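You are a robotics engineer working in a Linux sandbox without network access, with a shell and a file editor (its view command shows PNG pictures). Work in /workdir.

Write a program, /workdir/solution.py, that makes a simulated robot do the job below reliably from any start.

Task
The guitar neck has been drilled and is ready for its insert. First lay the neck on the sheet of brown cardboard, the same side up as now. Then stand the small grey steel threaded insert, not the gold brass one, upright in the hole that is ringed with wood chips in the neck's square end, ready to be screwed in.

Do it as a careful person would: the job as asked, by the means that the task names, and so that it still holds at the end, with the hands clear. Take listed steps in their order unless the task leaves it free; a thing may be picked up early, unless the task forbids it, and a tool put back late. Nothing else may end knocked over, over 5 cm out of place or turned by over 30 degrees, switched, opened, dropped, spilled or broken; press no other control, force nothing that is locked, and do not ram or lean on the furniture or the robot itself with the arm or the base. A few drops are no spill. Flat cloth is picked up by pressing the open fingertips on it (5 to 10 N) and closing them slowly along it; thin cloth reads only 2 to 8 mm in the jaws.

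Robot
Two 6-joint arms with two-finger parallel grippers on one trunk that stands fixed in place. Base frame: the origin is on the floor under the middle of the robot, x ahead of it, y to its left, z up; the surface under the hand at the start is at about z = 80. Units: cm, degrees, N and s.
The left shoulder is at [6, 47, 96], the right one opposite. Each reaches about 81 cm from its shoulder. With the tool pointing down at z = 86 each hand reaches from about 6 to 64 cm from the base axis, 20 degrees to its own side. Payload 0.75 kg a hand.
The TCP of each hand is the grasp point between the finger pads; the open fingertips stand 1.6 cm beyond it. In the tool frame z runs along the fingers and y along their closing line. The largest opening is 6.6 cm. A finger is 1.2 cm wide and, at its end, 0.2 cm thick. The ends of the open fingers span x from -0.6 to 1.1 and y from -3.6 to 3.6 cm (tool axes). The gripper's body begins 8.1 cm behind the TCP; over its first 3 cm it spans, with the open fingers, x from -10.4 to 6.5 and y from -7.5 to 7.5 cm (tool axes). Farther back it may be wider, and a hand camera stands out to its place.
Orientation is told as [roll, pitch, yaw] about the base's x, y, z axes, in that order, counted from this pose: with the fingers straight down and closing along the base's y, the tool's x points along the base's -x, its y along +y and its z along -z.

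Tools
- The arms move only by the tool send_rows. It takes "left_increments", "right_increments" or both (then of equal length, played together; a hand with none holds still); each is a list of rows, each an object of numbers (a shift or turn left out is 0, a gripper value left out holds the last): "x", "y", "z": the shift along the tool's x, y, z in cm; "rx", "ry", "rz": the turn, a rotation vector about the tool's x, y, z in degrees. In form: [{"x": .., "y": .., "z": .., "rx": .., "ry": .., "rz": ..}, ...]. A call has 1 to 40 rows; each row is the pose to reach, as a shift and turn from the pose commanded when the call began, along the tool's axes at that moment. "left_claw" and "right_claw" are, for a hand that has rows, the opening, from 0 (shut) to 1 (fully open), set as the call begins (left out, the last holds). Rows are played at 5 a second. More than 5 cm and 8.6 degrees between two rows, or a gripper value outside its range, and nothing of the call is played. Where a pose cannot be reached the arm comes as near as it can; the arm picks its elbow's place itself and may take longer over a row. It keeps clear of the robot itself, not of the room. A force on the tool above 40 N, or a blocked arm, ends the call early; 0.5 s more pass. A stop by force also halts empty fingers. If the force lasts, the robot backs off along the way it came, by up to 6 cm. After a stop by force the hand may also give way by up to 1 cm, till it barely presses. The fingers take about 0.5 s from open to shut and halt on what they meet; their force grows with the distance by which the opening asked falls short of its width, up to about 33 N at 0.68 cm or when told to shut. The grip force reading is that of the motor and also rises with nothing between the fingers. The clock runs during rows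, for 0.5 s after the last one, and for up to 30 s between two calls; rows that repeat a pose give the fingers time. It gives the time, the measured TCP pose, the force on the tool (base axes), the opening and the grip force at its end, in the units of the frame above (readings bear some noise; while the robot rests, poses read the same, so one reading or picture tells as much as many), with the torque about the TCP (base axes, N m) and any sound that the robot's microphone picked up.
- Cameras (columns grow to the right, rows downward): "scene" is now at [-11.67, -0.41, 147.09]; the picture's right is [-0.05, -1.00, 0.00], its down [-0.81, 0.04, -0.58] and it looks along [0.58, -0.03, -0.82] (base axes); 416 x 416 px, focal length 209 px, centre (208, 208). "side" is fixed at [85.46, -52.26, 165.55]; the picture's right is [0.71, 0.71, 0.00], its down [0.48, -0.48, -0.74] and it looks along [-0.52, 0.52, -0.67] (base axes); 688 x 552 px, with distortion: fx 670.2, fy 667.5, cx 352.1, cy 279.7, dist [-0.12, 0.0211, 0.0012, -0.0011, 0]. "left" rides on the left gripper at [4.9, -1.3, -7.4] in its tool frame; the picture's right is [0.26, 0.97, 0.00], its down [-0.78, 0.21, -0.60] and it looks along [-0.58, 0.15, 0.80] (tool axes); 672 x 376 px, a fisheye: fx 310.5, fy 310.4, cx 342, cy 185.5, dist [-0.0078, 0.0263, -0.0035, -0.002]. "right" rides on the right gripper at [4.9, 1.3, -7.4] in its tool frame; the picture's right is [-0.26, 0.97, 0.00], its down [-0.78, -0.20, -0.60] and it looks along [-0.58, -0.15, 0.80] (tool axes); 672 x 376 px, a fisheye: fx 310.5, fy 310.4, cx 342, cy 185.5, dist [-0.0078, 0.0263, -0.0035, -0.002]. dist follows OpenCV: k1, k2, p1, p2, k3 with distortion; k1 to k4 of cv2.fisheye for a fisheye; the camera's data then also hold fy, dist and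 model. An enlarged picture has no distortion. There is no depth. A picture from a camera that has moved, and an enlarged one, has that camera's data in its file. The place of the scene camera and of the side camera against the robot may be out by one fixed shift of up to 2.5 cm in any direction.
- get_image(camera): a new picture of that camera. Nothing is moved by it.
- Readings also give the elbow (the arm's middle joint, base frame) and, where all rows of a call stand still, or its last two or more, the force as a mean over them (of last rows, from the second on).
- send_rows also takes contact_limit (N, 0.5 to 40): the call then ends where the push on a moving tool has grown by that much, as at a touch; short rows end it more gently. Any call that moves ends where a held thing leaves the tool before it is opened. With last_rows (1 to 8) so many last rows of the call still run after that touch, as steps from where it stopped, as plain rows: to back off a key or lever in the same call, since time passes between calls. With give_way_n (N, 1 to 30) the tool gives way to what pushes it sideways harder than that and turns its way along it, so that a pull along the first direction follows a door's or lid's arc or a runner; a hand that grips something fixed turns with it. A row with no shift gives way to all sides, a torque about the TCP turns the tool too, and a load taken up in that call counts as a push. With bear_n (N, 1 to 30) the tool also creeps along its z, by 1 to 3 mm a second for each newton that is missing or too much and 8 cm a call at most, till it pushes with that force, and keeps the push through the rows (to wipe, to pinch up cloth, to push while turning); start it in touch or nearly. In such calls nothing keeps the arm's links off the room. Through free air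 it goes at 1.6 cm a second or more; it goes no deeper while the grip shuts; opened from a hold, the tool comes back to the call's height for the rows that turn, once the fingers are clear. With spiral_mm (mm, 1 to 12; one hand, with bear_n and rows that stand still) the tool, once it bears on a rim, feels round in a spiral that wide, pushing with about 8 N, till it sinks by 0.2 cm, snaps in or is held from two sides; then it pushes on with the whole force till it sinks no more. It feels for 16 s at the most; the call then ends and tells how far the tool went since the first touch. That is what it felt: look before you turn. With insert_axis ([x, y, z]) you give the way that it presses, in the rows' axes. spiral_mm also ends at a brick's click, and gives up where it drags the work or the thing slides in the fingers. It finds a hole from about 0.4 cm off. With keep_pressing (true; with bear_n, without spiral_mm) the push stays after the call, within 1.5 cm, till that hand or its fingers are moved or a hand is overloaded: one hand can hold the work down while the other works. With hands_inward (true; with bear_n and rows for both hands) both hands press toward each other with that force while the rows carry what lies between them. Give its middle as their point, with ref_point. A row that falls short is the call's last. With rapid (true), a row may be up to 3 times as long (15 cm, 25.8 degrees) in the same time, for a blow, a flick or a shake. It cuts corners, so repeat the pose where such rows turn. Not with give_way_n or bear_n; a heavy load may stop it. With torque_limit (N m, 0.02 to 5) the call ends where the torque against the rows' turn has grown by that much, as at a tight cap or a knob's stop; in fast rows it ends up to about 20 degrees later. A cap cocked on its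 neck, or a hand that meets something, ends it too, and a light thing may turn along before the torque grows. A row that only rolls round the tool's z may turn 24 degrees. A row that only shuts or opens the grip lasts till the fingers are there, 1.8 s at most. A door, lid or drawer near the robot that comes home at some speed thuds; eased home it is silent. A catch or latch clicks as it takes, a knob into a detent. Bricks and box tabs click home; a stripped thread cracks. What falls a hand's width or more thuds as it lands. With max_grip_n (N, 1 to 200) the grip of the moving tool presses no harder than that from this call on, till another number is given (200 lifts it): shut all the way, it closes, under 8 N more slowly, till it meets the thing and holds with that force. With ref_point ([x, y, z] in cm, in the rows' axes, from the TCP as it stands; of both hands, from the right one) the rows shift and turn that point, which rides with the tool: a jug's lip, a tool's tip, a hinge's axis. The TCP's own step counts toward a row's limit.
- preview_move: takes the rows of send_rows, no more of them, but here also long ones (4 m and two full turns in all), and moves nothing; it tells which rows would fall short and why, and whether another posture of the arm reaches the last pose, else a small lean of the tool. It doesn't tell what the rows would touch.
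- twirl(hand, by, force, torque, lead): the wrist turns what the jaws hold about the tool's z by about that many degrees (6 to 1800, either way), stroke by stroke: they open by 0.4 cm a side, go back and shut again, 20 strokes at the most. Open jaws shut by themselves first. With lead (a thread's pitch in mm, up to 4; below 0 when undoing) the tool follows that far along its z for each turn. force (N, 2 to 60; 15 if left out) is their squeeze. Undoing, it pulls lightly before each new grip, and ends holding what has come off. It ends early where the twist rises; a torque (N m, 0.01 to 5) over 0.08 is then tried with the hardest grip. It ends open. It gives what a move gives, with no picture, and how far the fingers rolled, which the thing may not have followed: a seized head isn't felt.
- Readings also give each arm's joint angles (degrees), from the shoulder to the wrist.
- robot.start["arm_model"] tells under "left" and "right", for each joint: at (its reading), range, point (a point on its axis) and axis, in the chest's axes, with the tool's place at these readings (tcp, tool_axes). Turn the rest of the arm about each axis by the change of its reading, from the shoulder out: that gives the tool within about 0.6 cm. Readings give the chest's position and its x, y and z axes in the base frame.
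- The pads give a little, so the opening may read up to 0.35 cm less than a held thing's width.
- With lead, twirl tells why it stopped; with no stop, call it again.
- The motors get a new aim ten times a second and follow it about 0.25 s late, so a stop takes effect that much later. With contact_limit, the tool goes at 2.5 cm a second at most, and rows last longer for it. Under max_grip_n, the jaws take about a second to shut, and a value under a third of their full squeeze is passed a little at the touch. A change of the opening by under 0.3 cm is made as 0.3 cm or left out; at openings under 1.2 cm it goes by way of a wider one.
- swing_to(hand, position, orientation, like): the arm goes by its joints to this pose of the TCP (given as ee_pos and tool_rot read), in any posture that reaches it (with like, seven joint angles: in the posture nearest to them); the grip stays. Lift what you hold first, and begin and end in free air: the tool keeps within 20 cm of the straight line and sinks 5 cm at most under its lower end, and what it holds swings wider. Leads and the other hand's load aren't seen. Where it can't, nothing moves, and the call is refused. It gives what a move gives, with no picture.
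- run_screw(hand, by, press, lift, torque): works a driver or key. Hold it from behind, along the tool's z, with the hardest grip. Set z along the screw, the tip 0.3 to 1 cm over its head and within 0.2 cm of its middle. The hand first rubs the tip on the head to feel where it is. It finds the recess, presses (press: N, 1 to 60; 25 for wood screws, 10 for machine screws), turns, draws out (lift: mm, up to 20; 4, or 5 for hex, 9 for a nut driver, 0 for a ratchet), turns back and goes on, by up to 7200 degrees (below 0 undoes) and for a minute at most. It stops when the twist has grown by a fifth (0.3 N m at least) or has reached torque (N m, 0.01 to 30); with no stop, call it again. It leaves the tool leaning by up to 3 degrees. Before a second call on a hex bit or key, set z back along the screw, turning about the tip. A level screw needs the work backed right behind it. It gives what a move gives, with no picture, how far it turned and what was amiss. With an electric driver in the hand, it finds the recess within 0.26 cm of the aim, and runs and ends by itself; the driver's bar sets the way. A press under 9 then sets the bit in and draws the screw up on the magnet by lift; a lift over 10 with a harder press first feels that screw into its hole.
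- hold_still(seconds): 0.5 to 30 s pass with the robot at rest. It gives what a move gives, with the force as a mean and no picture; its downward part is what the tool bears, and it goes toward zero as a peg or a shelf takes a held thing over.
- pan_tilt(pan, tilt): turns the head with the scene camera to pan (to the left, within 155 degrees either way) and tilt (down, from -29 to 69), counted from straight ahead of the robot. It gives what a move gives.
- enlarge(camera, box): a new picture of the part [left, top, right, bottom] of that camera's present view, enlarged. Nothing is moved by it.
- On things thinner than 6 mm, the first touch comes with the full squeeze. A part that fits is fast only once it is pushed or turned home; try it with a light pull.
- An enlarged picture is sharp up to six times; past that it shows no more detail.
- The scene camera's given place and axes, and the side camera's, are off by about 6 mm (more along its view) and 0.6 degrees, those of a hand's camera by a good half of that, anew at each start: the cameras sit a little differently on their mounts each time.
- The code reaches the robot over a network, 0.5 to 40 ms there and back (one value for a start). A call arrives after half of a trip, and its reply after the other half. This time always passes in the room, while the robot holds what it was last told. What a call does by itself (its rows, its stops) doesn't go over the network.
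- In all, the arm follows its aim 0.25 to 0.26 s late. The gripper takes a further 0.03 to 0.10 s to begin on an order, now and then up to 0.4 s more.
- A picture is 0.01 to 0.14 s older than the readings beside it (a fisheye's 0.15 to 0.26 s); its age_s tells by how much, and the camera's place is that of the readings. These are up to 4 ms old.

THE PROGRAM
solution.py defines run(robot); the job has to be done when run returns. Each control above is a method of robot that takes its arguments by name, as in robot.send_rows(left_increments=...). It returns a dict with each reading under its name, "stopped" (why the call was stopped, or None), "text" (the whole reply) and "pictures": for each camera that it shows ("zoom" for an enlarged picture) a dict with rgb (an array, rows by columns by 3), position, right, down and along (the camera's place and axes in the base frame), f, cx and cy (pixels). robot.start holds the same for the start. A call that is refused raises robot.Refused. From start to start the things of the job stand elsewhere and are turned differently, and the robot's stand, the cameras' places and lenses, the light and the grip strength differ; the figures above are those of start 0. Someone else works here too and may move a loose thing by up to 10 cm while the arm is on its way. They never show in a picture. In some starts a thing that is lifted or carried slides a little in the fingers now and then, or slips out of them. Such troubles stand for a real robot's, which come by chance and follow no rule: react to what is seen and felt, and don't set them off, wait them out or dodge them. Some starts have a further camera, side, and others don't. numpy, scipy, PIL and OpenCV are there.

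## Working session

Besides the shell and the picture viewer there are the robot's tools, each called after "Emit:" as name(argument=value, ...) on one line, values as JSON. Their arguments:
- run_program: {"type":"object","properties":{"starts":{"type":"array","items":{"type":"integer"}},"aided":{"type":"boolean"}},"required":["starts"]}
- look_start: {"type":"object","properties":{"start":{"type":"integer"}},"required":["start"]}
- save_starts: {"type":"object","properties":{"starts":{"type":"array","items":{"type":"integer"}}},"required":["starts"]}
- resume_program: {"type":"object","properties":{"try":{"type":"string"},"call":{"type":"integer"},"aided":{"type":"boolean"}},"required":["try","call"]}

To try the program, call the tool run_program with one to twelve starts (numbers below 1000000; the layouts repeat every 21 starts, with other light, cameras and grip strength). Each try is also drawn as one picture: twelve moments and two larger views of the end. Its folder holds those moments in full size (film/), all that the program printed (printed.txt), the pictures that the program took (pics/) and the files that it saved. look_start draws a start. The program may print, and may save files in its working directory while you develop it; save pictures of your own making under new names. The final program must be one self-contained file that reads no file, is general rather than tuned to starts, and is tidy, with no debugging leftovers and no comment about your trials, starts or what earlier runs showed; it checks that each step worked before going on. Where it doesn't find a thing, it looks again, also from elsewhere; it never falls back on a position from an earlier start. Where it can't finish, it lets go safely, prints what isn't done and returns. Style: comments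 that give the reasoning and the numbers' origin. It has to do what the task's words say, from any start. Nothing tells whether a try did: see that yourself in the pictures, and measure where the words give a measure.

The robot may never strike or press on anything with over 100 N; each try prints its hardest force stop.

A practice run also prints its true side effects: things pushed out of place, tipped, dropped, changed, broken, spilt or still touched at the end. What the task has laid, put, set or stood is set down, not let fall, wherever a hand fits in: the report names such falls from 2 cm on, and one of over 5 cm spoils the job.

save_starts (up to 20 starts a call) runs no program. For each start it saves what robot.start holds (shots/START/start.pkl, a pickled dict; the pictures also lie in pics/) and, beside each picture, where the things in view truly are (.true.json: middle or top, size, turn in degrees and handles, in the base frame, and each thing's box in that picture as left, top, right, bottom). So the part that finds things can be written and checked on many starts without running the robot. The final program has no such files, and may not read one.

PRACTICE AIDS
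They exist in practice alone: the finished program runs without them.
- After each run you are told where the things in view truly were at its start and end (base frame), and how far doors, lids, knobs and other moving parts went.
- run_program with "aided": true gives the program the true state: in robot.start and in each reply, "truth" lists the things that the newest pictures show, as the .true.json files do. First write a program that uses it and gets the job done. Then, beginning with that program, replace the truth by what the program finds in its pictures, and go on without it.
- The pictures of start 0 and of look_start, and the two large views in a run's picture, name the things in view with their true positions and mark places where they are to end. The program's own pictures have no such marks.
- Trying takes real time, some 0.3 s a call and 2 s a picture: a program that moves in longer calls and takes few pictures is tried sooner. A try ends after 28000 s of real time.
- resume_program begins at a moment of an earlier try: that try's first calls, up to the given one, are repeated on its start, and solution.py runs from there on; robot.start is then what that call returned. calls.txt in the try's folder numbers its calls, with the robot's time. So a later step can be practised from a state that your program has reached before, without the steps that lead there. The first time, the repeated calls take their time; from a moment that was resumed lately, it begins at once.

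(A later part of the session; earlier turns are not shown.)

```bash
cd /workdir && cat src/60_insert.py src/70_main.py src/dbg.py dev/m3.py dev/sum.py
```

```text
# ---------------------------------------------------------------- step 2: the insert

PINCH_OPENING = 3.0                     # 0.9 of room on either side of the insert
PINCH_FORCE = 20                        # firm for a few grams of steel, and shut gently
SOCKET_FIT, HOLE_FIT = 0.68, 0.2        # true fits rate about 0.85 and 0.45, false ones 0.5 and 0.1
CLOSE_UP = 1.9                          # the radius that an enlarged picture shows in full detail
# The edges of the fingers at that opening, and the camera's lower corners, in tool axes.
HULL = np.array([[x, side * y, TIP[2] - back] for back in np.arange(0, 8, 0.7) for side in (-1, 1)
                 for x in (-0.1 - 0.22 * back, 0.95 + 0.2 * back)
                 for y in (0.6, PINCH_OPENING / 2 + 0.2 + 0.42 * back)]
                + [[6.5, y, -8.1] for y in np.arange(-3.5, 3.6, 1)])


def on_neck(foot):
    return foot[2] > (SHEET_Z + NECK_TOP) / 2


def pinch_tip(foot, axes):
    """The pads' middle, 0.4 behind the tips, meets the insert 0.9 over its foot.

    That keeps the tips' lower corner 0.3 off the ground at any lean.
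    """
    return foot + 0.9 * UP + 0.4 * axes[:, 2]


def pinch_cost(hand, survey, foot, axes):
    """How awkward a pinch is, in posture and in room for the fingers; over 10 it is doubtful."""
    tip = pinch_tip(foot, axes)
    span, points = hand.span(tip, axes), tip + (HULL - TIP) @ axes.T
    posture = 0.3 * over(span, EASY_SPAN) ** 2 + 10 * over(span, MAX_SPAN)
    posture += over(MIN_BEND, hand.bend(tip, axes))
    if on_neck(foot):                               # nothing else is as high
        return posture
    obstacles = [(outside_neck(survey.neck, points), NECK_TOP)]
    if survey.brass is not None:
        beside = norm(points[:, :2] - survey.brass[:2]) - INSERT_RADIUS
        obstacles.append((beside, SHEET_Z + INSERT_HEIGHT))
    room = min(np.maximum(beside, points[:, 2] - top).min() for beside, top in obstacles)
    return posture + 14 * over(0.8, room)


def best_pinch(hand, survey, foot, lean, swerves):
    """The least awkward pinch at this lean: cost and axes. In line with the arm is best."""
    toward = heading(foot - hand.shoulder)
    choices = [(0.03 * abs(swerve), leaning(toward + swerve, lean)) for swerve in swerves]
    return cheapest((extra + pinch_cost(hand, survey, foot, axes), axes) for extra, axes in choices)


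def direct_routes(survey, setter, hole):
    """Trips to the hole: cost, hand, its axes at either end, target. A lean of 18 sees best."""
    for lean in range(12, 31, 2):
        cost, first = best_pinch(setter, survey, survey.steel, lean, range(-90, 91, 15))
        more, last = best_pinch(setter, survey, hole, lean, [0])
        yield cost + more + 0.06 * abs(lean - 18), setter, first, last, hole


def staged_routes(rig, survey, setter, hole):
    """Trips with either hand to level places from which the setter can take the insert on."""
    sheet, steel = survey.sheet, survey.steel
    spots = (sheet.origin + grid((-26, -33), (15, 33.1), 1.5)).reshape(-1, 2)
    spots = spots[(np.abs(inside_sheet(sheet, spots)) > 2) & (outside_neck(survey.neck, spots) > 3)]
    spots = at_height(spots, surface_z(sheet, spots))
    onward = np.array([min(best_pinch(setter, survey, spot, lean, [0])[0] + 0.1 * (lean - 20)
                           for lean in (20, 28)) for spot in spots])
    # Short ways are better, and the sheet is better than the bench in front of it.
    onward += 0.08 * norm(spots - steel) + 0.04 * norm(spots - hole) + 2 * (spots[:, 2] < SHEET_Z)
    # The hand swerves to the same side at both ends, or its wrist would straighten on the way.
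    for hand, side in itertools.product(rig.hands, (-1, 1)):
        pinches = {lean: best_pinch(hand, survey, steel, lean, side * np.arange(0, 91, 15))
                   for lean in range(12, 57, 2)}
        lean = min(pinches, key=lambda lean: pinches[lean][0] + 0.12 * lean)
        cost, first = pinches[lean]
        for i in np.argsort(onward)[:400]:
            more, last = best_pinch(hand, survey, spots[i], lean, side * np.array([0, 30, 45]))
            yield cost + more + onward[i] + 0.03 * lean, hand, first, last, spots[i]


def plan_insert(rig, survey):
    """The hand, its axes at either end, and where the insert goes next.

    The insert stays upright only if the hand leans alike at both ends, and from more than
    about 30 degrees the chips hide the hole. One that needs more is first fetched nearer.
    """
    hole = at_height(survey.neck.origin, NECK_TOP)
    setter = min(rig.hands, key=lambda hand: norm(hole - hand.shoulder))
    best = cheapest(direct_routes(survey, setter, hole))
    log('direct', best[0], np.degrees(np.arccos(-best[2][2, 2])))
    if best[0] > 3.5:                               # about what a second trip costs
        routes = [best] if best[0] < 10 else []
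        best = cheapest([*routes, *staged_routes(rig, survey, setter, hole)])
        log('staged', best[0], best[1].name, np.degrees(np.arccos(-best[2][2, 2])), best[4])
    if best[0] > 40:                                # the arm would be all but straight
        raise Trouble("no hand can reach the steel insert")
    return best[1:]


def see_insert(hand, foot, axis, reach, view=None):
    """The foot and the axis of the insert that is within reach of here."""
    top = foot + INSERT_HEIGHT * axis
    view = view or hand.close_look(top, max(CLOSE_UP, reach + 0.8))
    if unit(view.pos - top) @ axis < 0.2:           # past 78 degrees its top is too thin to fit
        return foot, axis
    for tilt in (0, 15, -15, 30, -30):              # in the jaws it can only tip about their line
        tipped = turn(tilt * hand.axes[:, 1]) @ axis
        found, found_axis, rating = find_socket(view, top, reach, tipped)
        log('socket', found - top, np.degrees(found_axis[:2]), round(float(rating), 2), tilt)
        dump('socket', view, top, reach, tipped, found, found_axis, rating)
        # A false fit would hardly be just where the insert is expected, so there less will do.
        as_expected = norm(found - top) < 0.3 and tilt_of(tipping(axis).T @ found_axis) < 5
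        if rating > SOCKET_FIT - 0.2 * as_expected:
            return found - INSERT_HEIGHT * found_axis, found_axis
    raise Trouble("the steel insert is not where it was expected")


class Pinch:
    """The insert in one hand's fingers."""

    def __init__(self, hand, survey):
        self.hand, self.rig, self.survey = hand, hand.rig, survey
        self.foot = self.axis = None                # in tool axes, from the fingertips

    def holding(self):
        """Whether the opening is the insert's width, less the 0.1 that the pads give."""
        return abs(self.hand.read("opening") - (2 * INSERT_RADIUS - 0.1)) < 0.25

    def held(self):
        tip, axes = self.hand.pose()
        return tip + axes @ self.foot, axes @ self.axis

    def measure(self, view=None):
        """See how the insert sits in the fingers, where it may slide at any time."""
        foot, axis = see_insert(self.hand, *self.held(), 0.7, view)
        tip, axes = self.hand.pose()
        self.foot, self.axis = (foot - tip) @ axes, axis @ axes
        log('held', self.foot, tilt_of(axis))
        return foot, axis

    def pose_for(self, foot, axes=None):
        axes = self.hand.axes if axes is None else axes
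        return foot - axes @ self.foot, axes

    def take(self, foot, axes):
        """Come down on an insert that stands upright, looking on the way."""
        hand, tip = self.hand, pinch_tip(foot, axes)
        hand.grip(PINCH_OPENING)
        hand.rise(tip[2] + 9)
        hand.move(tip + 9 * UP - 1.5 * at_height(axes[:, 2], 0.0), axes, step=4)
        for height, reach in ((4, 2.2), (1.6, 0.7)):
            hand.move(tip + height * UP, step=1.2)
            found, axis = see_insert(hand, foot, UP, reach)
            if tilt_of(axis) > 12:                  # twice what the hand's readings may be off
                raise Trouble("the steel insert does not stand upright")
            # It is a landmark for this posture, and a plumb line unless it perches on the hole.
            perched = on_neck(foot) and tilt_of(axis) > 4
            hand.true_up(found, foot, np.eye(3) if perched else tipping(axis).T)
        hand.move(tip + 0.7 * UP, step=0.3)
        self.close(*see_insert(hand, foot, UP, 0.7))

    def close(self, foot, axis):
        hand = self.hand
        hand.move(pinch_tip(foot, hand.axes), step=0.3)
        self.rig.relax([hand])
        hand.grip(0, PINCH_FORCE)
        if not self.holding():
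            raise Trouble("the fingers missed the steel insert")
        tip, axes = hand.pose()
        self.foot, self.axis = (foot - tip) @ axes * [1, 0, 1], axis @ axes     # the jaws centre it
        self.measure()

    def carry(self, foot, axes):
        """Only 1.4 over what is on the way, so that it has little to fall."""
        hand, survey, start = self.hand, self.survey, self.held()[0]
        line, floor = np.linspace(start, foot, 60), SHEET_Z
        if outside_neck(survey.neck, line).min() < 3.5:
            floor = NECK_TOP
        elif survey.brass is not None and norm(line[:, :2] - survey.brass[:2]).min() < 4:
            floor = SHEET_Z + INSERT_HEIGHT
        height = max(floor + 1.4, foot[2])
        hand.move(*self.pose_for(at_height(start, height)), step=0.5)
        swing = axes @ hand.axes.T
        hand.move(*self.pose_for(at_height(foot, height), axes), step=1.5)
        # What the readings are off by comes from the arm's joints, and turns with the arm.
        hand.twist = swing @ hand.twist @ swing.T
        if height > foot[2] + 0.3:
            hand.move(*self.pose_for(foot, axes), step=0.5)

    def straighten(self):
        """Where the insert has tipped in the jaws, tip the hand the other way."""
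        foot, axis = self.held()
        if tilt_of(axis) > 2.5:
            self.hand.move(*self.pose_for(foot, tipping(axis).T @ self.hand.pose()[1]))

    def above(self, place, height):
        """Go to a height on the way down to a place, and tell by how much that was missed.

        The way slants a little toward the arm, so that the elbow keeps folding: a joint that
        stops or turns back sticks in its friction, and the hand ends 0.1 to 0.3 aside.
        """
        ahead = unit(at_height(place - self.hand.shoulder, 0.0))
        goal = place + height * UP + 0.15 * max(height, 0) * ahead
        self.hand.move(*self.pose_for(goal), step=0.25)
        return self.held()[0] - goal

    def set_down(self, place):
        """Down in short steps till the ground holds the insert back, and let go."""
        for height in (0.6, -0.1, -0.4, -0.8):
            if self.above(place, height)[2] > 0.13 and height < 0:
                break
        self.let_go()

    def put_back(self, foot, axes):
        """After a trouble, take the insert back to where it stood; failing that, straight down."""
        if norm((self.held()[0] - foot)[:2]) > 1.5:
            with contextlib.suppress(Trouble):
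                self.carry(foot + 1.4 * UP, axes)
        here, survey = self.held()[0], self.survey
        ground = NECK_TOP if outside_neck(survey.neck, here) < 0 else surface_z(survey.sheet, here)
        self.set_down(at_height(here, ground))

    def let_go(self):
        """Open, and see how the insert stands."""
        foot, _ = self.held()
        self.rig.release({self.hand: PINCH_OPENING})
        self.foot = self.axis = None
        return see_insert(self.hand, foot, UP, 0.7)

    def sight_hole(self, hole, reach):
        """The hole and the held insert in one picture, so that the camera's errors cancel."""
        foot, axis = self.held()
        view = self.hand.close_look((hole + foot + INSERT_HEIGHT * axis) / 2, 1.8 + reach)
        foot, axis = self.measure(view)
        found, shown = find_hole(view, view.relevel(hole, NECK_TOP), reach,
                                 foot + INSERT_HEIGHT / 2 * axis)
        dump('hole', view, hole, reach, found, shown, self.held()[0])
        log('hole', found, found - hole, round(float(shown), 2))
        return found if shown > HOLE_FIT else None

    def brush(self, hole, radius):
        """Sweep loose chips off the hole's rim with the insert's foot, just clear of the wood."""
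        self.above(hole, 0.4)
        circle = hole + 0.4 * UP + ring(radius, 16)
        self.rig.follow({self.hand: [self.pose_for(spot) for spot in circle]})
        log('brush', self.held()[0] - hole); tell(self.rig, 'brush')

    def aim_at(self, hole, reach):
        """Sight the hole from higher and lower till two close looks agree within 0.1.

        From under 1.6 the insert hides the hole. While it isn't found, the search widens
        to what the map may be off by, and the chips are swept aside in growing circles.
        """
        last, blanks = None, 0
        for height in (2.2, 1.7, 2.1, 1.6, 2.5, 1.8, 2.5, 1.8, 2.2, 1.7):
            self.above(hole, height)
            found = self.sight_hole(hole, reach)
            if found is not None:
                if last is not None and norm((found - last)[:2]) < 0.1:
                    return (found + last) / 2
                last = found if reach < 1 else None     # a wide look is too coarse to count
                hole, reach = found, 0.4
            elif last is None:
                reach, blanks = 2.2, blanks + 1
                if blanks in (2, 4, 6):
                    self.brush(hole, 0.15 * blanks)
            self.straighten()
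        raise Trouble("the hole is not to be seen")

    def seat(self, hole):
        """Steer the insert into the hole's mouth, and return where its foot stands.

        The mouth centres it from up to 0.15 off. It is brought just down to the wood and no
        farther: pressing would bend the wrist outward and drag the neck along. Friction ends
        each move some 0.07 off, so the descent is repeated till one ends near enough,
        allowing for the mean miss so far.
        """
        misses = [np.zeros(3)] * 2                  # so that the first few don't count in full
        for attempt in range(14):
            hole = self.aim_at(hole, 0.4 if attempt else 2.2)
            tell(self.rig, 'over')
            for height in (0.7, 0.05):
                misses.append(self.above(hole - at_height(np.mean(misses, 0), 0.0), height))
                log('down', height, self.held()[0] - hole)
            miss = self.held()[0] - hole
            if norm(miss[:2]) < 0.09 + 0.005 * attempt and miss[2] < 0.25 + 0.03 * attempt:
                foot, axis = self.let_go()
                log('RESULT', foot - hole, tilt_of(axis)); tell(self.rig, 'open')
                # From 0.2 off it perches on the rim, about 7 degrees askew.
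                if norm((foot - hole)[:2]) < 0.16 and tilt_of(axis) < 3:
                    return foot
                self.close(foot, axis)
            self.hand.move(*self.pose_for(self.held()[0] + 1.2 * UP), step=0.3)
        raise Trouble("the insert would not seat")


def move_insert(rig, survey):
    """Take the steel insert to the hole, or first nearer. Once seated: its place on the neck."""
    hand, first, last, target = plan_insert(rig, survey)
    for other in set(rig.hands) - {hand}:
        other.park()
    pinch, general = Pinch(hand, survey), (hand.twist, hand.offset)
    try:
        pinch.take(survey.steel, first)
        tell(rig, 'taken')
        if on_neck(target):
            pinch.carry(target + 2.2 * UP, last)
            return survey.neck.local(pinch.seat(target))
        pinch.carry(target + 1.4 * UP, last)
        pinch.measure()
        pinch.straighten()
        pinch.set_down(target)
        return None
    except Trouble:
        log('TROUBLE in hand', hand.read('opening')); tell(rig, 'trouble')
        if pinch.foot is not None and pinch.holding():
            pinch.put_back(survey.steel, first)
        raise
    finally:
        hand.twist, hand.offset = general           # the insert was a landmark only for this trip
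        if hand.shut:
            rig.release({hand: PINCH_OPENING})
        tip, axes = hand.pose()
        hand.move(tip + 3 * UP, axes, step=0.5)


def lookout(hand, spot):
    """The steepest pose in reach that shows a spot, 14 beyond the fingertips and clear of them."""
    for lean in range(0, 46, 5):
        axes = leaning(-15 * hand.side, lean)
        tip = spot - 14 * axes[:, 2]
        if hand.span(tip, axes) < EASY_SPAN + 2:
            return tip, axes
    return None


def search_by_hand(rig, survey):
    """Where the head doesn't see the steel insert, look from above: behind the neck, then wider."""
    line = survey.neck.world([[along, 0] for along in range(53)])
    for behind, hand in itertools.product((3, -7, 13), rig.hands):
        spot = line[np.argmin(np.abs(line[:, 1] - survey.sheet.origin[1] - 15 * hand.side))]
        spot = at_height(spot + [behind, 0], SHEET_Z)
        pose = lookout(hand, spot)
        if pose is None:
            continue
        hand.grip(FULL_OPENING)
        hand.move(*pose, step=4)
        close = Survey([hand.locate(survey)])
        close.sheet, close.neck = survey.sheet, survey.neck
        for foot in close.find_inserts()[0]:
            log('candidate', foot)
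            if norm(foot - spot) < 22:              # farther off, the socket is too small to fit
                with contextlib.suppress(Trouble):
                    see_insert(hand, foot, UP, 1.2)
                    return foot
        hand.park()
    raise Trouble("the steel insert is not to be seen")


# ---------------------------------------------------------------- the job

ROUNDS = 18                             # an untroubled job takes two or three


class Job:
    """What is done so far, as the latest look shows it."""

    def __init__(self, rig):
        self.rig = rig
        self.laid = False               # whether the neck lies on the sheet
        self.seated_at = None           # where on the neck the hand saw the insert stand
        self.steel = self.brass = None  # where the inserts were last seen

    def done(self):
        return self.laid and self.seated_at is not None

    def look(self):
        survey = self.rig.survey()
        tell(self.rig, 'survey')
        self.laid = survey.neck_on_sheet()
        if survey.brass is None:
            survey.brass = self.brass
        self.brass = survey.brass
        if survey.steel is not None:
            self.steel = survey.steel
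            # The hand has seen it seated; the head, good to about 1, must find it nowhere else.
            if self.seated_at is not None:
                if norm(survey.neck.local(survey.steel) - self.seated_at) > 1.2:
                    self.seated_at = None
        return survey

    def step(self, survey):
        """Do the first thing that isn't done yet."""
        for hand in self.rig.hands:
            if hand.mount is None:
                calibrate(hand, survey)
        if not self.laid:
            survey.steel = self.steel   # a neck that hides it must still be laid clear of it
            lay_neck(self.rig, survey)
            return
        if survey.steel is None:
            survey.steel = search_by_hand(self.rig, survey)
        self.seated_at = move_insert(self.rig, survey)


def run(robot):
    """Look, do a step, and look again. Each step lets go by itself; each look parks the hands."""
    job = Job(Rig(robot))
    for rounds_left in range(ROUNDS, -1, -1):
        try:
            survey = job.look()
            if job.done():
                log('DONE')
                return
            if rounds_left:
                job.step(survey)
        except Trouble as trouble:
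            print(f"Looking again: {trouble}.")
            log('TROUBLE', trouble); tell(job.rig, 'trouble')
            job.rig.look_elsewhere()
    log('FAILED')
    if not job.laid:
        print("Not done: the neck does not lie on the cardboard.")
    if job.seated_at is None:
        print("Not done: the steel insert does not stand in the hole.")


import pickle
np.set_printoptions(precision=2, suppress=True, linewidth=200)
LOG = []
OUT = open('log.txt', 'w')
def log(*a): print(*a, file=OUT, flush=True)
DUMP = []
def dump(*a): DUMP.append([vars(x).copy() if isinstance(x, View) else x for x in a])
def keep(rig, tag, picture):
    LOG.append(dict(tag=tag, pic=picture, r={k: v for k, v in rig.reply.items() if k not in ('pictures', 'text')},
                    cal={h.name: (h.twist.copy(), h.offset.copy(), h.mount) for h in rig.hands}))
    return picture
def save(): pickle.dump(LOG, open('log.pkl', 'wb'))
def tell(rig, tag):
    if 'truth' in rig.robot.start:
        T = {}
        for c in (['scene'] if tag in ('survey', 'end', 'trouble') else []) + [h.name for h in rig.hands if h.read('opening') < 4]:
            T.update({t['name']: t for t in rig.robot.get_image(camera=c)['truth']})
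        log('TRUTH', tag, [(t['name'].split()[0], t.get('centre', t.get('top')), t.get('yaw'), t.get('tilt')) for t in T.values() if t['name'].split()[0] in ('guitar', 'steel', 'brass', 'neck')])
def save():
    pickle.dump(LOG, open('log.pkl', 'wb')); pickle.dump(DUMP, open('dump.pkl', 'wb'))
_picture, _enlarge = Rig.picture, Rig.enlarge
Rig.picture = lambda self, camera: keep(self, camera, _picture(self, camera))
Rig.enlarge = lambda self, camera, *a: keep(self, camera + '_zoom', _enlarge(self, camera, *a))

real_run = run
def run(robot):
    try: real_run(robot)
    except Exception:
        import traceback; log('Error', traceback.format_exc()[-700:].replace('\n', ' | '))
    finally: save()
import sys,glob,re
runs=sorted(glob.glob('runs/*_start*'))
n=int(sys.argv[1]); keys=sys.argv[2].split(',') if len(sys.argv)>2 else ['TROUBLE','STOP','RESULT','DONE','FAILED','direct','staged','Error','line ']
for r in runs[-n:]:
    print('==',r)
    L=open(r+'/log.txt').readlines(); last=[l for l in L if l.startswith('TRUTH survey')][-1:]
    for l in L+[l.replace('survey','end',1) for l in last]:
        if l.startswith('TRUTH end') or (l.startswith('TRUTH') and any(k.startswith('TRUTH') and l.startswith(k) for k in keys)):
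            T=eval(l[l.index('['):]); print('  ',l.split()[1],[(t[0],t[1],t[3]) for t in T if t[0]=='steel' or (t[0]=='neck' and t[3] is None)])
        elif any(k in l for k in keys) and not l.startswith('TRUTH'): print('  ',re.sub(r'(\.\d\d)\d+',r'\1',l.rstrip())[:170])
```

```bash
cd /workdir && cat src/10_geo.py src/20_map.py
```

```text
"""Lay the guitar neck on the cardboard, then stand the steel insert in its hole.

The head camera maps the bench from above. Each hand matches its own pictures to that
map, which takes out what the motor readings and the camera mounts are off by. Both hands
carry the neck; one hand then takes the insert and steers it into the hole by sight.
Every step ends with a new look at the bench, which decides what is done next.

Units are cm, degrees and N, in the base frame unless a comment says otherwise.
"""
import contextlib
import copy
import itertools

import cv2
import numpy as np
from scipy.optimize import least_squares, minimize
from scipy.spatial.transform import Rotation

# The bench's height is given with the task. The sizes of the work are measured on pictures
# of it; where it lies is always found anew.
BENCH_Z = 80.0
SHEET_Z = 80.4
SHEET_SIZE = np.array([78.0, 34.6])     # the width is taken at the ends of its bowed edge
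NECK_HEIGHT = 2.7
NECK_TOP = SHEET_Z + NECK_HEIGHT        # once it lies on the sheet
FINGERBOARD = 0.6                       # the height of the dark stripe at the foot of its sides
# Along the neck, distances count from the hole toward the head: (distance, half width).
NECK_OUTLINE = np.array([[-5.6, 2.8], [7, 2.65], [41.3, 2.2], [43, 2.3], [45.3, 3.7],
                         [57, 2.9], [58.5, 1.0]])
NECK_MIDDLE = NECK_OUTLINE[[0, -1], 0].mean()
NECK_RIM = np.vstack([NECK_OUTLINE, NECK_OUTLINE * [1, -1]])
TUNERS = np.array([[d, side * w] for d, w in ((46.55, 2.15), (50.55, 1.97), (54.55, 1.8))
                   for side in (-1, 1)])
INSERT_RADIUS, INSERT_HEIGHT = 0.6, 1.3
SOCKET_FLATS = 0.6                      # the hexagon in the insert's top, across its flats
HOLE_RADIUS = 0.527

UP = np.array([0.0, 0.0, 1.0])
DOWN = np.diag([-1.0, 1.0, -1.0])       # the tool's axes at orientation [0, 0, 0]


class Trouble(Exception):
    """A step did not work. The caller looks again and has another go."""


# ---------------------------------------------------------------- geometry

def turn(vector):
    return Rotation.from_rotvec(vector, degrees=True).as_matrix()


def rotvec(matrix):
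    return Rotation.from_matrix(matrix).as_rotvec(degrees=True)


def nearest_rotation(matrix):
    u, _, vt = np.linalg.svd(matrix)
    return u @ vt


def norm(vector):
    return np.linalg.norm(vector, axis=-1)


def unit(vector):
    vector = np.asarray(vector, float)
    return vector / norm(vector)[..., None]


def over(value, limit):
    return np.maximum(value - limit, 0)


def cheapest(choices):
    return min(choices, key=lambda choice: choice[0])


def heading(vector):
    return np.degrees(np.arctan2(vector[1], vector[0]))


def tilt_of(axis):
    return np.degrees(np.arccos(np.clip(axis[2], -1, 1)))


def tipping(axis):
    """The shortest turn that takes the vertical to this axis."""
    pivot = np.cross(UP, axis)
    return turn(pivot * tilt_of(axis) / (norm(pivot) + 1e-9))


def at_height(xy, z):
    xy = np.asarray(xy, float)[..., :2]
    return np.concatenate([xy, np.broadcast_to(z, xy.shape[:-1])[..., None]], -1)


def leaning(azimuth, lean):
    """Tool axes with the fingers leaning toward an azimuth and closing level."""
    return turn(azimuth * UP) @ turn([0, -lean, 0]) @ DOWN


class Frame:
    """Where a flat-lying thing is: an origin and the heading of its long axis."""

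    def __init__(self, origin, yaw):
        self.origin, self.yaw = np.array(origin[:2], float), float(yaw)
        self.axes = turn(yaw * UP)[:2, :2]

    def world(self, local):
        return self.origin + np.asarray(local, float) @ self.axes.T

    def local(self, points):
        return (np.asarray(points, float)[..., :2] - self.origin) @ self.axes


def inside_sheet(sheet, points):
    """How far points lie inside the sheet's edge (below 0: outside)."""
    return (SHEET_SIZE / 2 - np.abs(sheet.local(points))).min(-1)


def half_width(along):
    return np.interp(along, *NECK_OUTLINE.T)


def outside_neck(neck, points):
    """How far points lie from the neck's outline (below 0: on the neck)."""
    along, across = np.moveaxis(neck.local(points), -1, 0)
    beyond = np.maximum(NECK_OUTLINE[0, 0] - along, along - NECK_OUTLINE[-1, 0])
    return np.maximum(np.abs(across) - half_width(along), beyond)


def surface_z(sheet, points):
    return np.where(inside_sheet(sheet, points) > 0, SHEET_Z, BENCH_Z)


# ---------------------------------------------------------------- pictures

class View:
    """A picture with its camera: pinhole, or fisheye for a hand's whole picture."""

    def __init__(self, picture):
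        self.rgb = picture["rgb"]
        self.pos = np.array(picture["position"], float)
        self.axes = nearest_rotation(np.array([picture[k] for k in ("right", "down", "along")]).T)
        self.focal = np.array([picture["f"], picture.get("fy", picture["f"])])
        self.centre = np.array([picture["cx"], picture["cy"]])
        self.fisheye = picture["dist"] if picture.get("model") == "fisheye" else None

    def moved(self, pivot, shift, rotation):
        other = copy.copy(self)
        other.pos = pivot + shift + rotation @ (self.pos - pivot)
        other.axes = rotation @ self.axes
        return other

    def pixels_per_cm(self, point):
        return self.focal[0] / norm(point - self.pos)

    def stretch(self, angle):
        return 1 + sum(k * angle ** (2 * i + 2) for i, k in enumerate(self.fisheye))

    def project(self, points):
        q = (np.asarray(points, float) - self.pos) @ self.axes
        if self.fisheye is None:
            return q[..., :2] / np.maximum(q[..., 2:], 1e-3) * self.focal + self.centre
        radius = norm(q[..., :2])[..., None] + 1e-9
        angle = np.minimum(np.arctan2(radius, q[..., 2:]), 1.5)   # the lens model folds back later
        return q[..., :2] / radius * angle * self.stretch(angle) * self.focal + self.centre

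    def ray(self, pixels):
        xy = (np.asarray(pixels, float) - self.centre) / self.focal
        radius = norm(xy)[..., None] + 1e-9
        angle = np.arctan(radius)
        if self.fisheye is not None:
            for _ in range(8):
                angle = radius / self.stretch(angle)
        return np.concatenate([xy / radius * np.sin(angle), np.cos(angle)], -1) @ self.axes.T

    def on_level(self, pixels, z):
        ray = self.ray(pixels)
        return self.pos + ray * (z - self.pos[2]) / ray[..., 2:]

    def relevel(self, point, z):
        """The place at height z that this camera sees in line with the point."""
        return self.on_level(self.project(point), z)

    def sample(self, points):
        """The colours at a grid of points, and how many pixels each lies inside the border."""
        uv = self.project(points).astype(np.float32)
        inset = np.minimum(uv, np.array(self.rgb.shape[1::-1]) - 1 - uv).min(-1)
        colours = cv2.remap(self.rgb, uv[..., 0], uv[..., 1], cv2.INTER_LINEAR,
                            borderMode=cv2.BORDER_REPLICATE)
        return colours.astype(np.float32), inset


def grid(low, high, step):
    """The xy of a top-down picture whose rows run along x and columns along y."""
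    lines = [np.arange(*limits) for limits in zip(low, high, np.broadcast_to(step, 2))]
    return np.stack(np.meshgrid(*lines, indexing="ij"), -1)


def blur(image, sigma):
    return cv2.GaussianBlur(image.astype(np.float32), (0, 0), sigma)


def disc(radius):
    return cv2.getStructuringElement(cv2.MORPH_ELLIPSE, (2 * radius + 1,) * 2)


def shrunk(mask):
    return cv2.erode(mask.astype(np.uint8), np.ones((3, 3), np.uint8)) > 0


def brightness(rgb):
    """In logarithms, so that contrasts read the same in any light; the 8 tames dark grain."""
    return np.log(rgb[..., :2].mean(-1).astype(np.float32) + 8)


def ratio(rgb, a, b):
    """One channel against another, likewise: (0, 1) tells redness and (1, 2) yellowness."""
    return np.log((rgb[..., a] + np.float32(8)) / (rgb[..., b] + np.float32(8)))


def bare_ground(rgb):
    """Wood or card, as against the black arms, the grey floor and coloured tools."""
    red = rgb[..., 0]
    lit = red > 0.4 * np.percentile(red, 90)
    return lit & (red > 1.25 * rgb[..., 2]) & (red > 0.96 * rgb[..., 1])


def peak(image):
    return np.unravel_index(np.argmax(image), image.shape)


def peaks(image, spacing, floor):
    """Local maxima over a floor, the highest first."""
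    top = cv2.dilate(image, np.ones((spacing, spacing), np.uint8))
    found = np.argwhere((image == top) & (image > floor))
    return sorted(map(tuple, found), key=lambda index: -image[index])


# ---------------------------------------------------------------- the head camera's map

MAP_LOW, MAP_HIGH = (10, -76), (92, 82)     # the part of the bench that the arms can work on
MAP_STEP = 0.1                              # about the detail that an enlarged picture holds


class NeckMarks:
    """What marks the neck out on the map: a pale bar from the hole to six dark tuner holes."""

    def __init__(self, survey, top):
        self.xy = grid(MAP_LOW, MAP_HIGH, MAP_STEP)
        rgb, seen = survey.colours(at_height(self.xy, top))
        rgb[~seen] = np.median(rgb[seen], 0)
        light = brightness(rgb)
        self.red, self.yellow = ratio(rgb, 0, 1), blur(ratio(rgb, 1, 2), 4)
        self.dots = blur(light, 7) - blur(light, 2.5)           # tuned to holes 1 cm wide
        self.chips = blur(self.red, 12) - blur(self.red, 40)    # tuned to a patch 5 cm wide
        self.tuners = self.dots * (self.chips < 0.04)
        # The size may be 6 % out: the camera's height by 3 cm, the spot among the chips by 2.
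        self.yaws, scales = np.arange(0, 360, 0.2), np.arange(0.94, 1.06, 0.004)
        turned = np.array([Frame((0, 0), yaw).world(TUNERS) for yaw in self.yaws])
        self.patterns = turned[:, None] * scales[:, None, None]

    def value(self, image, points):
        index = np.round((points - self.xy[0, 0]) / MAP_STEP).astype(int)
        index = np.clip(index, 0, np.array(image.shape[:2]) - 1)
        return image[index[..., 0], index[..., 1]]

    def ringed_holes(self):
        """In each patch of chips, the spot that is dark but not red like shaded chips."""
        hollow, nearby = self.dots - blur(self.red, 3), grid((-1.2, -1.2), (1.21, 1.21), MAP_STEP)
        return [self.xy[patch] + nearby[peak(self.value(hollow, self.xy[patch] + nearby))]
                for patch in peaks(self.chips, 51, 0.04)[:12]]

    def bare_holes(self):
        """Any dark spot in wood, in case the chips have fallen off."""
        in_wood = self.dots * (blur(self.red, 15) > 0.05)
        return [self.xy[spot] for spot in peaks(in_wood, 15, 0.2)[:100]]

    def pale_wood(self, neck):
        """The shaft is 0.1 to 0.3 less yellow than the bench or card beside it, but not grey."""
        lines = neck.world(grid((6, -6), (40, 6.1), (2, 6)))
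        shaft, beside = lines[:, 1], lines[:, ::2]
        paler = self.value(self.yellow, beside).max(1) - self.value(self.yellow, shaft)
        return min(np.median(paler), np.median(self.value(self.red, shaft))) > 0.05

    def fit(self, hole):
        """The best tuner holes to go with a hole. The fourth best of six counts: two may hide."""
        ratings = np.sort(self.value(self.tuners, hole + self.patterns), -1)[..., 2]
        best = peak(ratings)
        rating = ratings[best] * self.pale_wood(Frame(hole, self.yaws[best[0]]))
        return rating, hole, hole + self.patterns[best]

    def dark_middle(self, point):
        """The centre of darkness of the hole near a point."""
        for reach in (0.7, 0.6, 0.6):
            near = point + grid((-1, -1), (1.01, 1.01), MAP_STEP)
            darkness = np.maximum(self.value(self.dots, near) - 0.1, 1e-6)
            weight = darkness * (norm(near - point) < reach)
            point = (self.value(self.xy, near) * weight[..., None]).sum((0, 1)) / weight.sum()
        return point

    def holes(self):
        """The hole and the tuner holes that show: on the map, and in the neck's own frame."""
        for candidates in (self.ringed_holes, self.bare_holes):
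            fits = [self.fit(hole) for hole in candidates()]
            rating, hole, six = max(fits, key=lambda fit: fit[0], default=(0, None, None))
            if rating > 0.55:               # tuner holes rate about 0.9, wood grain 0.3
                shown = self.value(self.dots, six) > 0.6 * rating
                found = np.array([self.dark_middle(point) for point in [hole, *six[shown]]])
                return found, np.vstack([[0, 0], TUNERS[shown]])
        raise Trouble("the neck is not to be seen")


class Survey:
    """Pictures of the bench from one place, and what is found in them."""

    def __init__(self, views):
        self.views, self.eye = views, views[0].pos.copy()
        self.sheet = self.neck = self.steel = self.brass = None

    def colours(self, points):
        """The pictures' colours at points, blended where they overlap, and which are seen."""
        total, weights = 0, 0
        for view in self.views:
            colours, inset = view.sample(points)
            weight = np.clip(inset / 20, 0, 1).astype(np.float32)
            total, weights = total + colours * weight[..., None], weights + weight
        return total / np.maximum(weights, 1e-6)[..., None], weights > 0

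    def lower_camera(self, by):
        self.eye[2] -= by
        for view in self.views:
            view.pos = self.eye.copy()

    def relevel(self, xy, z, new_z):
        eye = self.eye
        return eye[:2] + (xy - eye[:2]) * (eye[2] - new_z) / (eye[2] - z)

    def neck_on_sheet(self):
        return inside_sheet(self.sheet, self.neck.world(NECK_RIM)).min() > 0

    def find_sheet(self):
        """The rectangle of the sheet's size that is more like card inside than outside.

        Card is about 0.15 yellower than the bench, and its flutes run across the bench's grain.
        """
        rgb, seen = self.colours(at_height(grid(MAP_LOW, MAP_HIGH, MAP_STEP), SHEET_Z))
        slope_x, slope_y = (blur(np.abs(g), 3) for g in np.gradient(blur(brightness(rgb), 1.2)))
        card = blur(ratio(rgb, 1, 2), 2) + 0.1 * (slope_y - slope_x) / (slope_y + slope_x + 1e-5)
        brown = seen & (blur(ratio(rgb, 0, 2), 2) > 0.3)
        layers, step = np.dstack([card, brown])[::2, ::2].astype(np.float32), 2 * MAP_STEP
        size = layers.shape[1::-1]
        half_x, half_y = np.round(SHEET_SIZE[::-1] / 2 / step).astype(int)
        best = 0.45                         # 1 would be a full step along all four sides
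        for yaw in np.arange(-25, 25.1, 0.5):       # it lies lengthwise on the narrow bench
            warp = cv2.getRotationMatrix2D((size[0] / 2, size[1] / 2), yaw, 1)
            image, valid = cv2.split(cv2.warpAffine(layers, warp, size))
            score = 0
            for axis, half, box in ((0, half_x, (2 * half_y, 5)), (1, half_y, (5, 2 * half_x))):
                rise = np.roll(image, -4, axis) - np.roll(image, 4, axis)
                rise *= np.minimum(np.roll(valid, -4, axis), np.roll(valid, 4, axis)) > 0.99
                edge = cv2.blur(np.clip(rise / 0.15, -1, 1), box, borderType=cv2.BORDER_CONSTANT)
                score = score + (np.roll(edge, half, axis) - np.roll(edge, -half, axis)) / 4
            row, col = peak(score)
            if score[row, col] > best:
                pixel = cv2.invertAffineTransform(warp) @ [col, row, 1]
                best, self.sheet = score[row, col], Frame(MAP_LOW + step * pixel[::-1], 90 - yaw)
        if self.sheet is None:
            raise Trouble("the cardboard sheet is not to be seen")

    def find_neck(self, ground):
        """Place the neck that lies at this height. Returns its apparent over its true length."""
        found, own = NeckMarks(self, ground + NECK_HEIGHT).holes()
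        gain = np.polyfit(own @ [1, 1j], found @ [1, 1j], 1)[0]     # scale and turn in one
        # Chips or the insert may hide the hole, so the neck is placed by its tuner holes, and
        # turned about them till the edge of its dark fingerboard fits.
        necks = [Frame(found[1:].mean(0) - Frame((0, 0), yaw).world(own[1:].mean(0)), yaw)
                 for yaw in np.angle(gain, deg=True) + np.arange(-3, 3, 0.04)]
        along = np.arange(-4.5, 20, 0.2)
        near_side = np.sign(necks[0].local(self.eye)[1]) * half_width(along)
        edges = np.array([neck.world(np.c_[along, near_side]) for neck in necks])
        dark, pale = (brightness(self.colours(at_height(edges, ground + FINGERBOARD + z))[0])
                      for z in (-0.15, 0.15))
        self.neck = necks[np.argmax((pale - dark).mean(1))]
        return abs(gain)

    def find_inserts(self):
        """Where the steel insert's foot may be and where the brass one's, the likeliest first.

        Colours count against the card's, which takes out the light's cast.
        """
        xy = grid(MAP_LOW, MAP_HIGH, MAP_STEP)
        rgb, seen = self.colours(at_height(xy, SHEET_Z + INSERT_HEIGHT / 2))
        card = seen & (inside_sheet(self.sheet, xy) > 1) & bare_ground(rgb)
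        if not card.any():
            return [], []
        layers = (blur(brightness(rgb), 1.5), blur(ratio(rgb, 0, 1), 1.5),
                  blur(ratio(rgb, 1, 2), 1.5))
        light, red, yellow = (layer - np.median(layer[card]) for layer in layers)
        # Black fingers and tools are grey too, at their edges most of all.
        black = cv2.morphologyEx((light < -1.5).astype(np.uint8), cv2.MORPH_OPEN, disc(10))
        usable = seen & (light > -1.5) & (cv2.dilate(black, disc(8)) == 0)
        # Steel is 0.15 less red and 0.45 less yellow than card; the pale neck is only the latter.
        steel = np.minimum(-red / 0.15, -yellow / 0.45)
        # Brass is 0.3 more yellow than card; so are chips, but they are far redder as well.
        brass = np.minimum(yellow / 0.3, (0.2 - red) / 0.15)
        return self.feet_in(usable & (steel > 0.55)), self.feet_in(usable & (brass > 0.55))

    def feet_in(self, mask):
        """The blobs of an insert's size: seen at a slant, a whole one covers about 2 cm2."""
        *_, boxes, middles = cv2.connectedComponentsWithStats(mask.astype(np.uint8))
        spots = []
        for box, middle in zip(boxes[1:], middles[1:]):
            area, length = box[4] * MAP_STEP ** 2, box[2:4].max() * MAP_STEP
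            foot = self.foot_of(MAP_LOW + MAP_STEP * middle[::-1])
            # On the sheet the neck may hide most of it. Off the sheet lies other metal, so a
            # blob there must be whole, and no farther out than someone may have moved it.
            astray = over(0, inside_sheet(self.sheet, foot))
            sized = (1.1 if astray else 0.3) < area < 3.5 and length < 3
            tuner_hole = norm(self.neck.local(foot) - TUNERS).min() < 1.2
            if sized and astray < 12 and not tuner_hole:
                spots.append((min(area, 1.5) - 0.3 * astray, *foot))
        return [np.array(spot[1:]) for spot in sorted(spots, reverse=True)]

    def foot_of(self, middle):
        """Where an insert stands whose middle was seen as if it stood on the sheet."""
        level = SHEET_Z + INSERT_HEIGHT / 2
        raised = self.relevel(middle, level, level + NECK_HEIGHT)
        if outside_neck(self.neck, raised) < -INSERT_RADIUS:
            return at_height(raised, NECK_TOP)
        ground = surface_z(self.sheet, middle)
        return at_height(self.relevel(middle, level, ground + INSERT_HEIGHT / 2), ground)
```

```bash
cd /workdir && cat src/30_reg.py src/35_tips.py
```

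```text
# ---------------------------------------------------------------- a hand's picture on the map

def grain(rgb, mask):
    """The finest pattern in brightness and in hue, evened out in contrast; 0 off the mask."""
    mask = shrunk(mask)

    def smooth(image, width):
        return blur(image * mask, width) / (blur(mask, width) + 1e-4)

    layers = []
    for image in (brightness(rgb), ratio(rgb, 1, 2)):
        detail = smooth(image, 1.0) - smooth(image, 3.5)
        contrast = np.sqrt(smooth(detail ** 2, 6.0) + 0.008 ** 2)   # 0.008 is the cameras' noise
        layers.append(detail * mask / contrast)
    return np.dstack(layers), mask


class Patch:
    """The part of the map that a hand's camera sees, at one coarseness."""

    def __init__(self, survey, view, step, margin):
        reach = 2.2 * (view.pos[2] - BENCH_Z)       # farther out the view is too flat to match
        xy = grid(view.pos[:2] - reach - margin, view.pos[:2] + reach + margin, 1.0)
        rows, cols = np.nonzero((view.sample(at_height(xy, BENCH_Z))[1] > 0)
                                & (norm(xy - view.pos[:2]) < reach))
        xy = grid(xy[rows.min(), cols.min()] - margin, xy[rows.max(), cols.max()] + margin, step)
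        self.step, self.reach = step, reach
        self.points = at_height(xy, surface_z(survey.sheet, xy))
        rgb, seen = survey.colours(self.points)
        # The neck looks different from the two cameras, and hides what is behind it.
        behind = survey.relevel(xy, BENCH_Z, BENCH_Z + NECK_HEIGHT)
        clear = np.minimum(outside_neck(survey.neck, xy), outside_neck(survey.neck, behind))
        self.flat = seen & (clear > 0.5)
        self.map, self.mask = grain(rgb, self.flat & bare_ground(rgb))

    def seen_by(self, view):
        """A picture laid on the patch, and where it shows bare ground."""
        rgb, inset = view.sample(self.points)
        usable = (inset > 2) & (norm(self.points[..., :2] - view.pos[:2]) < self.reach)
        ground = np.zeros_like(usable)
        ground[usable] = bare_ground(rgb[usable])
        return rgb, ground

    def refine(self, view, rounds):
        """Gauss-Newton on the camera's six freedoms. Returns the view and the correlation."""
        score = 0.0
        for _ in range(rounds):
            rgb, ground = self.seen_by(view)
            image, mask = grain(rgb, ground & self.flat)
            mask = shrunk(mask & self.mask)
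            if mask.sum() * self.step ** 2 < 40:    # cm2; less would match almost anywhere
                return view, 0.0
            slope = np.stack(np.gradient((image + self.map) / 2, self.step, axis=(0, 1)), -1)[mask]
            a, b = image[mask], self.map[mask]
            score = (a * b).sum() / np.sqrt((a * a).sum() * (b * b).sum())
            # A ray's end that sinks by dz also slides along the ground by dz * (x, y) / z.
            arm = (self.points[mask] - view.pos)[:, None]
            sink = -(slope * arm[..., :2]).sum(-1, keepdims=True) / arm[..., 2:]
            by_shift = np.concatenate([slope, sink], -1)
            by_turn = np.radians(np.cross(arm, by_shift))
            jacobian = np.concatenate([by_shift, by_turn], -1).reshape(-1, 6)
            miss = (a - b).ravel()
            weighted = jacobian.T / (1 + miss ** 2)
            # Noise in the slopes makes the plain step too short, hence the 1.6.
            change = 1.6 * np.linalg.solve(weighted @ jacobian + np.eye(6), weighted @ miss)
            view = view.moved(view.pos, change[:3], turn(change[3:]))
            if np.abs(change).max() < 0.1 * self.step:
                break
        return view, score


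def match_to_map(survey, view, pivot, tilts, margin):
    """Where a camera truly is on the map, and the correlation there.

    It tries turns about the pivot and shifts within the margin, then refines the best.
    """
    coarse = Patch(survey, view, 0.35, margin + 2)
    pad, guesses = int(margin / coarse.step), []
    for tilt in itertools.product(tilts, repeat=3):
        tried = view.moved(pivot, 0, turn(tilt))
        image, mask = grain(*coarse.seen_by(tried))
        fit = cv2.matchTemplate(coarse.map, image[pad:-pad, pad:-pad], cv2.TM_CCORR)
        shift = at_height((np.array(peak(fit)) - pad) * coarse.step, 0.0)
        guesses.append((fit.max() / np.sqrt(mask.sum() + 1), tried.moved(pivot, shift, np.eye(3))))
    guesses.sort(key=lambda guess: -guess[0])
    results = [coarse.refine(guess, 12) for _, guess in guesses[:6]]
    view, score = max(results, key=lambda result: result[1])
    for step in (0.18, 0.09):
        if score > 0.2:                             # below that it is chance
            view, score = Patch(survey, view, step, 1).refine(view, 10)
    return view, score


# ---------------------------------------------------------------- outlines in a hand's picture

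class Edges:
    """Rates how well outlines in space lie on the dark-to-light steps of a picture."""

    def __init__(self, view, image, sigma, contrast):
        rows, cols = np.gradient(blur(image, sigma))
        # A step blurred by sigma has a slope of its contrast over 2.5 sigma.
        self.view, self.slope = view, np.dstack([cols, rows]) * np.float32(2.5 * sigma / contrast)

    def rate(self, outlines):
        """From -1 to 1, for lines that run anticlockwise round something dark."""
        uv = self.view.project(outlines)
        middle = ((uv[..., 1:, :] + uv[..., :-1, :]) / 2).astype(np.float32)
        along = unit(np.diff(uv, axis=-2))
        flat = middle.reshape(-1, *middle.shape[-2:])
        slope = cv2.remap(self.slope, flat, None, cv2.INTER_LINEAR).reshape(middle.shape)
        return np.tanh(slope[..., 1] * along[..., 0] - slope[..., 0] * along[..., 1]).mean(-1)


def divided(corners, pieces):
    """A line through corners with so many pieces to each side."""
    at = np.linspace(0, len(corners) - 1, (len(corners) - 1) * pieces + 1)
    return np.stack([np.interp(at, range(len(corners)), c) for c in np.transpose(corners)], -1)


def ring(radius, sides):
    angles = np.linspace(0, 2 * np.pi, sides + 1)
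    return radius * np.stack([np.cos(angles), np.sin(angles), 0 * angles], -1)


def climb(rate, start, scales):
    """The nearest best fit, and its rating."""
    simplex = np.vstack([np.zeros(len(start)), np.eye(len(start))])
    fit = minimize(lambda x: -rate(start + x * scales), simplex[0], method="Nelder-Mead",
                   options={"initial_simplex": simplex, "xatol": 0.02, "fatol": 1e-4})
    return start + fit.x * scales, -fit.fun


def sight_axes(view, point):
    """Across, across, and along the line of sight to a point, as rows."""
    along = unit(point - view.pos)
    across = unit(np.cross(view.axes[:, 1], along))
    return np.array([across, np.cross(along, across), along])


def likely_shifts(edges, point, outline, reach):
    """The few shifts across the line of sight that lay an outline round a point best on edges."""
    shifts = grid((-reach, -reach), (reach, reach), 0.025) @ sight_axes(edges.view, point)[:2]
    ratings = np.array([edges.rate(point + row[:, None] + outline) for row in shifts], np.float32)
    return [shifts[index] for index in peaks(ratings, 9, -1)[:4]]


def find_socket(view, guess, reach, axis):
    """The insert's top, by its dark hexagon: centre, axis, and how well it fits.

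    The hexagon's known size gives its distance, and its foreshortening gives the tilt.
    """
    sight, image, tipped = sight_axes(view, guess), brightness(view.rgb), tipping(axis)
    # A slanting view squeezes the hexagon, and needs finer edges.
    scale = view.pixels_per_cm(guess) * max(-sight[2] @ axis, 0.2) ** 0.5
    rough, fine = Edges(view, image, 0.035 * scale, 0.3), Edges(view, image, 1.2, 0.4)
    middling = Edges(view, image, 0.014 * scale, 0.4)
    hexagon = divided(ring(SOCKET_FLATS / np.sqrt(3), 6), 10)
    fits = []

    # A fit x is the shift along the three sight axes, the hexagon's spin, and two tilts.
    def axes(x):
        return tipped @ turn([x[4], x[5], 0]) @ turn(x[3] * UP)

    def outline(x):
        return guess + x[:3] @ sight + hexagon @ axes(x).T

    for shift in likely_shifts(rough, guess, ring(0.53 * SOCKET_FLATS, 18) @ tipped.T, reach):
        spins = [np.r_[sight @ shift, angle, 0, 0] for angle in range(0, 60, 6)]
        x = max(spins, key=lambda x: rough.rate(outline(x)))
        scales = np.array([0.02, 0.02, 0.4, 4, 3, 3])
        for edges in (rough, middling, fine):
            x, rating = climb(lambda x, edges=edges: edges.rate(outline(x)), x, scales)
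            scales = scales / 2
        fits.append((rating * (abs(x[2]) < 1.5 + reach), x))
    rating, x = max(fits, key=lambda fit: fit[0])
    return guess + x[:3] @ sight, axes(x) @ UP, rating


def fit_rim(view, middle):
    """The middle of the hole's mouth near a place, and what part of its rim shows between chips.

    The rim's known size gives its distance; the less of it shows, the more the given height
    counts, which is good to about 0.25.
    """
    spokes, radii = ring(1, 120)[1:, None], HOLE_RADIUS + np.arange(-0.2, 0.2, 0.002)[:, None]
    # In red against blue, wood reads about 0.5 and chips 0.9 more; warm light raises both.
    chips = view.sample(middle + spokes * (radii + HOLE_RADIUS))[0]
    too_red, height = max(0.75, np.median(ratio(chips, 0, 2)) - 0.5), middle[2]

    def misses(x, pixels):
        return norm(view.on_level(pixels, x[2]) - x) - HOLE_RADIUS

    def residuals(x, pixels, width):
        return np.r_[misses(x, pixels) / width, (x[2] - height) / 0.25]

    for width in (0.04, 0.015, 0.008):
        points = middle + spokes * radii
        rgb = cv2.GaussianBlur(view.sample(points)[0], (25, 1), 4)
        light, red = brightness(rgb), ratio(rgb, 0, 2)
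        rise = np.gradient(rgb[..., 2], axis=1) * (np.abs(radii[:, 0] - HOLE_RADIUS) < 3 * width)
        spoke, at = np.arange(len(spokes)), rise.argmax(1).clip(20, len(radii) - 21)
        inner, outer = (spoke, at - 20), (spoke, at + 20)
        # On the true rim bare wood meets the shaded wall, or the dark depth of the hole.
        contrast = light[outer] - light[inner]
        clean = (red[outer] < too_red) & (contrast > np.where(red[inner] < too_red, 0.3, 1.2))
        if clean.sum() < 12:
            return middle, 0
        pixels = view.project(points[spoke, at][clean])
        middle = least_squares(residuals, middle, loss="cauchy", args=(pixels, width)).x
    return middle, np.sum(np.abs(misses(middle, pixels)) < 0.015) / len(spokes)


def find_hole(view, guess, reach, insert):
    """The best rim near a guess, other than the round outline of the insert at this point."""
    # Only bare wood is bright in blue, not chips.
    blue = np.log(view.rgb[..., 2] + np.float32(25))
    edges = Edges(view, blue, 0.03 * view.pixels_per_cm(guess), 0.4)
    rims = [fit_rim(view, view.relevel(guess + shift, guess[2]))
            for shift in likely_shifts(edges, guess, ring(HOLE_RADIUS, 36), reach)]
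    apart = [(middle, shown) for middle, shown in rims
             if norm(np.cross(insert - view.pos, unit(middle - view.pos))) > INSERT_RADIUS]
    return max(apart, key=lambda rim: rim[1], default=(guess, 0))
```

Emit:
run_program(starts=[221])

```text
start 221: the program ran to its end; ended at 322 s after 243 calls; force stops 0; side effects: none; picture: runs/043_start221/film.png
truly, at the start (base frame, cm): guitar neck middle [24.1, -24.3, 81.3], turned -87.0 degrees; cardboard sheet middle [57.0, -4.4, 80.2], turned -93.0 degrees; steel threaded insert middle [66.4, 4.1, 81.0], turned -93.0 degrees; neck heel hole top [22.6, 2.0, 80.9], turned -87.0 degrees; brass threaded insert middle [65.9, -5.9, 81.0], turned -93.0 degrees; right bench drawer middle [42.2, -18.0, 67.8], slid to 0.0 (shut 0.0, open 34.0)
truly, at the end (base frame, cm): guitar neck middle [48.2, -4.0, 81.7], turned -94.0 degrees; cardboard sheet middle [57.0, -4.4, 80.2], turned -93.0 degrees; steel threaded insert middle [49.8, 22.3, 83.7], turned -113.0 degrees; neck heel hole top [49.8, 22.3, 81.3], turned -94.0 degrees; black neck bolt middle [35.0, 60.0, 83.6], turned -90.0 degrees; mahogany trial block middle [35.0, 60.0, 81.4], turned -90.0 degrees; long hex key middle [48.3, 65.0, 81.0], turned -90.0 degrees; vise jaw middle [20.8, 78.0, 85.8], slid to 8.0 (shut 0.0, open 9.0); plywood board middle [62.6, -60.1, 97.8], turned -90.0 degrees; drill chuck middle [65.0, -60.0, 118.1], turned to 0.0 degrees (shut 0.0, open 360.0); grip mat middle [63.5, -61.5, 97.2], its own corners [[50.2, -41.0, 97.2], [50.2, -81.1, 97.2], [71.0, -82.4, 97.2], [80.0, -41.0, 97.2]], 100% lying open; quill lock lever middle [63.9, -52.5, 128.0], turned to 70.0 degrees (shut 0.0, open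 70.0); drill press table middle [64.5, -60.6, 95.4], slid to 0.0 (shut 0.0, open 4.0); vise handle middle [12.1, 78.0, 84.0], turned to 7200.0 degrees (shut 0.0, open 8100.0)
truly, parts that move: right bench drawer slides from 0 (shut) to 340 (open) mm: 0 at the start, 0 to 0 on the way, 0 at the end; vise jaw slides from 0 (shut) to 90 (open) mm: 80 at the start, 80 to 80 on the way, 80 at the end; vise handle turns from 0 (shut) to 8100 (open) degrees: 7200 at the start, 7200 to 7200 on the way, 7200 at the end; drill press switch turns from -25 (shut) to 25 (open) degrees: -25 at the start, -25 to -25 on the way, -25 at the end; drill chuck turns from 0 (shut) to 360 (open) degrees: 0 at the start, 0 to 0 on the way, 0 at the end; quill lock lever turns from 0 (shut) to 70 (open) degrees: 70 at the start, 70 to 70 on the way, 70 at the end; drill press table slides from 0 (shut) to 40 (open) mm: 0 at the start, 0 to 0 on the way, 0 at the end; drill quill slides from 0 (shut) to 60 (open) mm: 0 at the start, 0 to 0 on the way, 0 at the end
Looking again: a move was cut short: a pose was out of reach.
Looking again: a move was cut short: a pose was out of reach.
Looking again: a move was cut short: a pose was out of reach.
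Looking again: the steel insert is not where it was expected.
```

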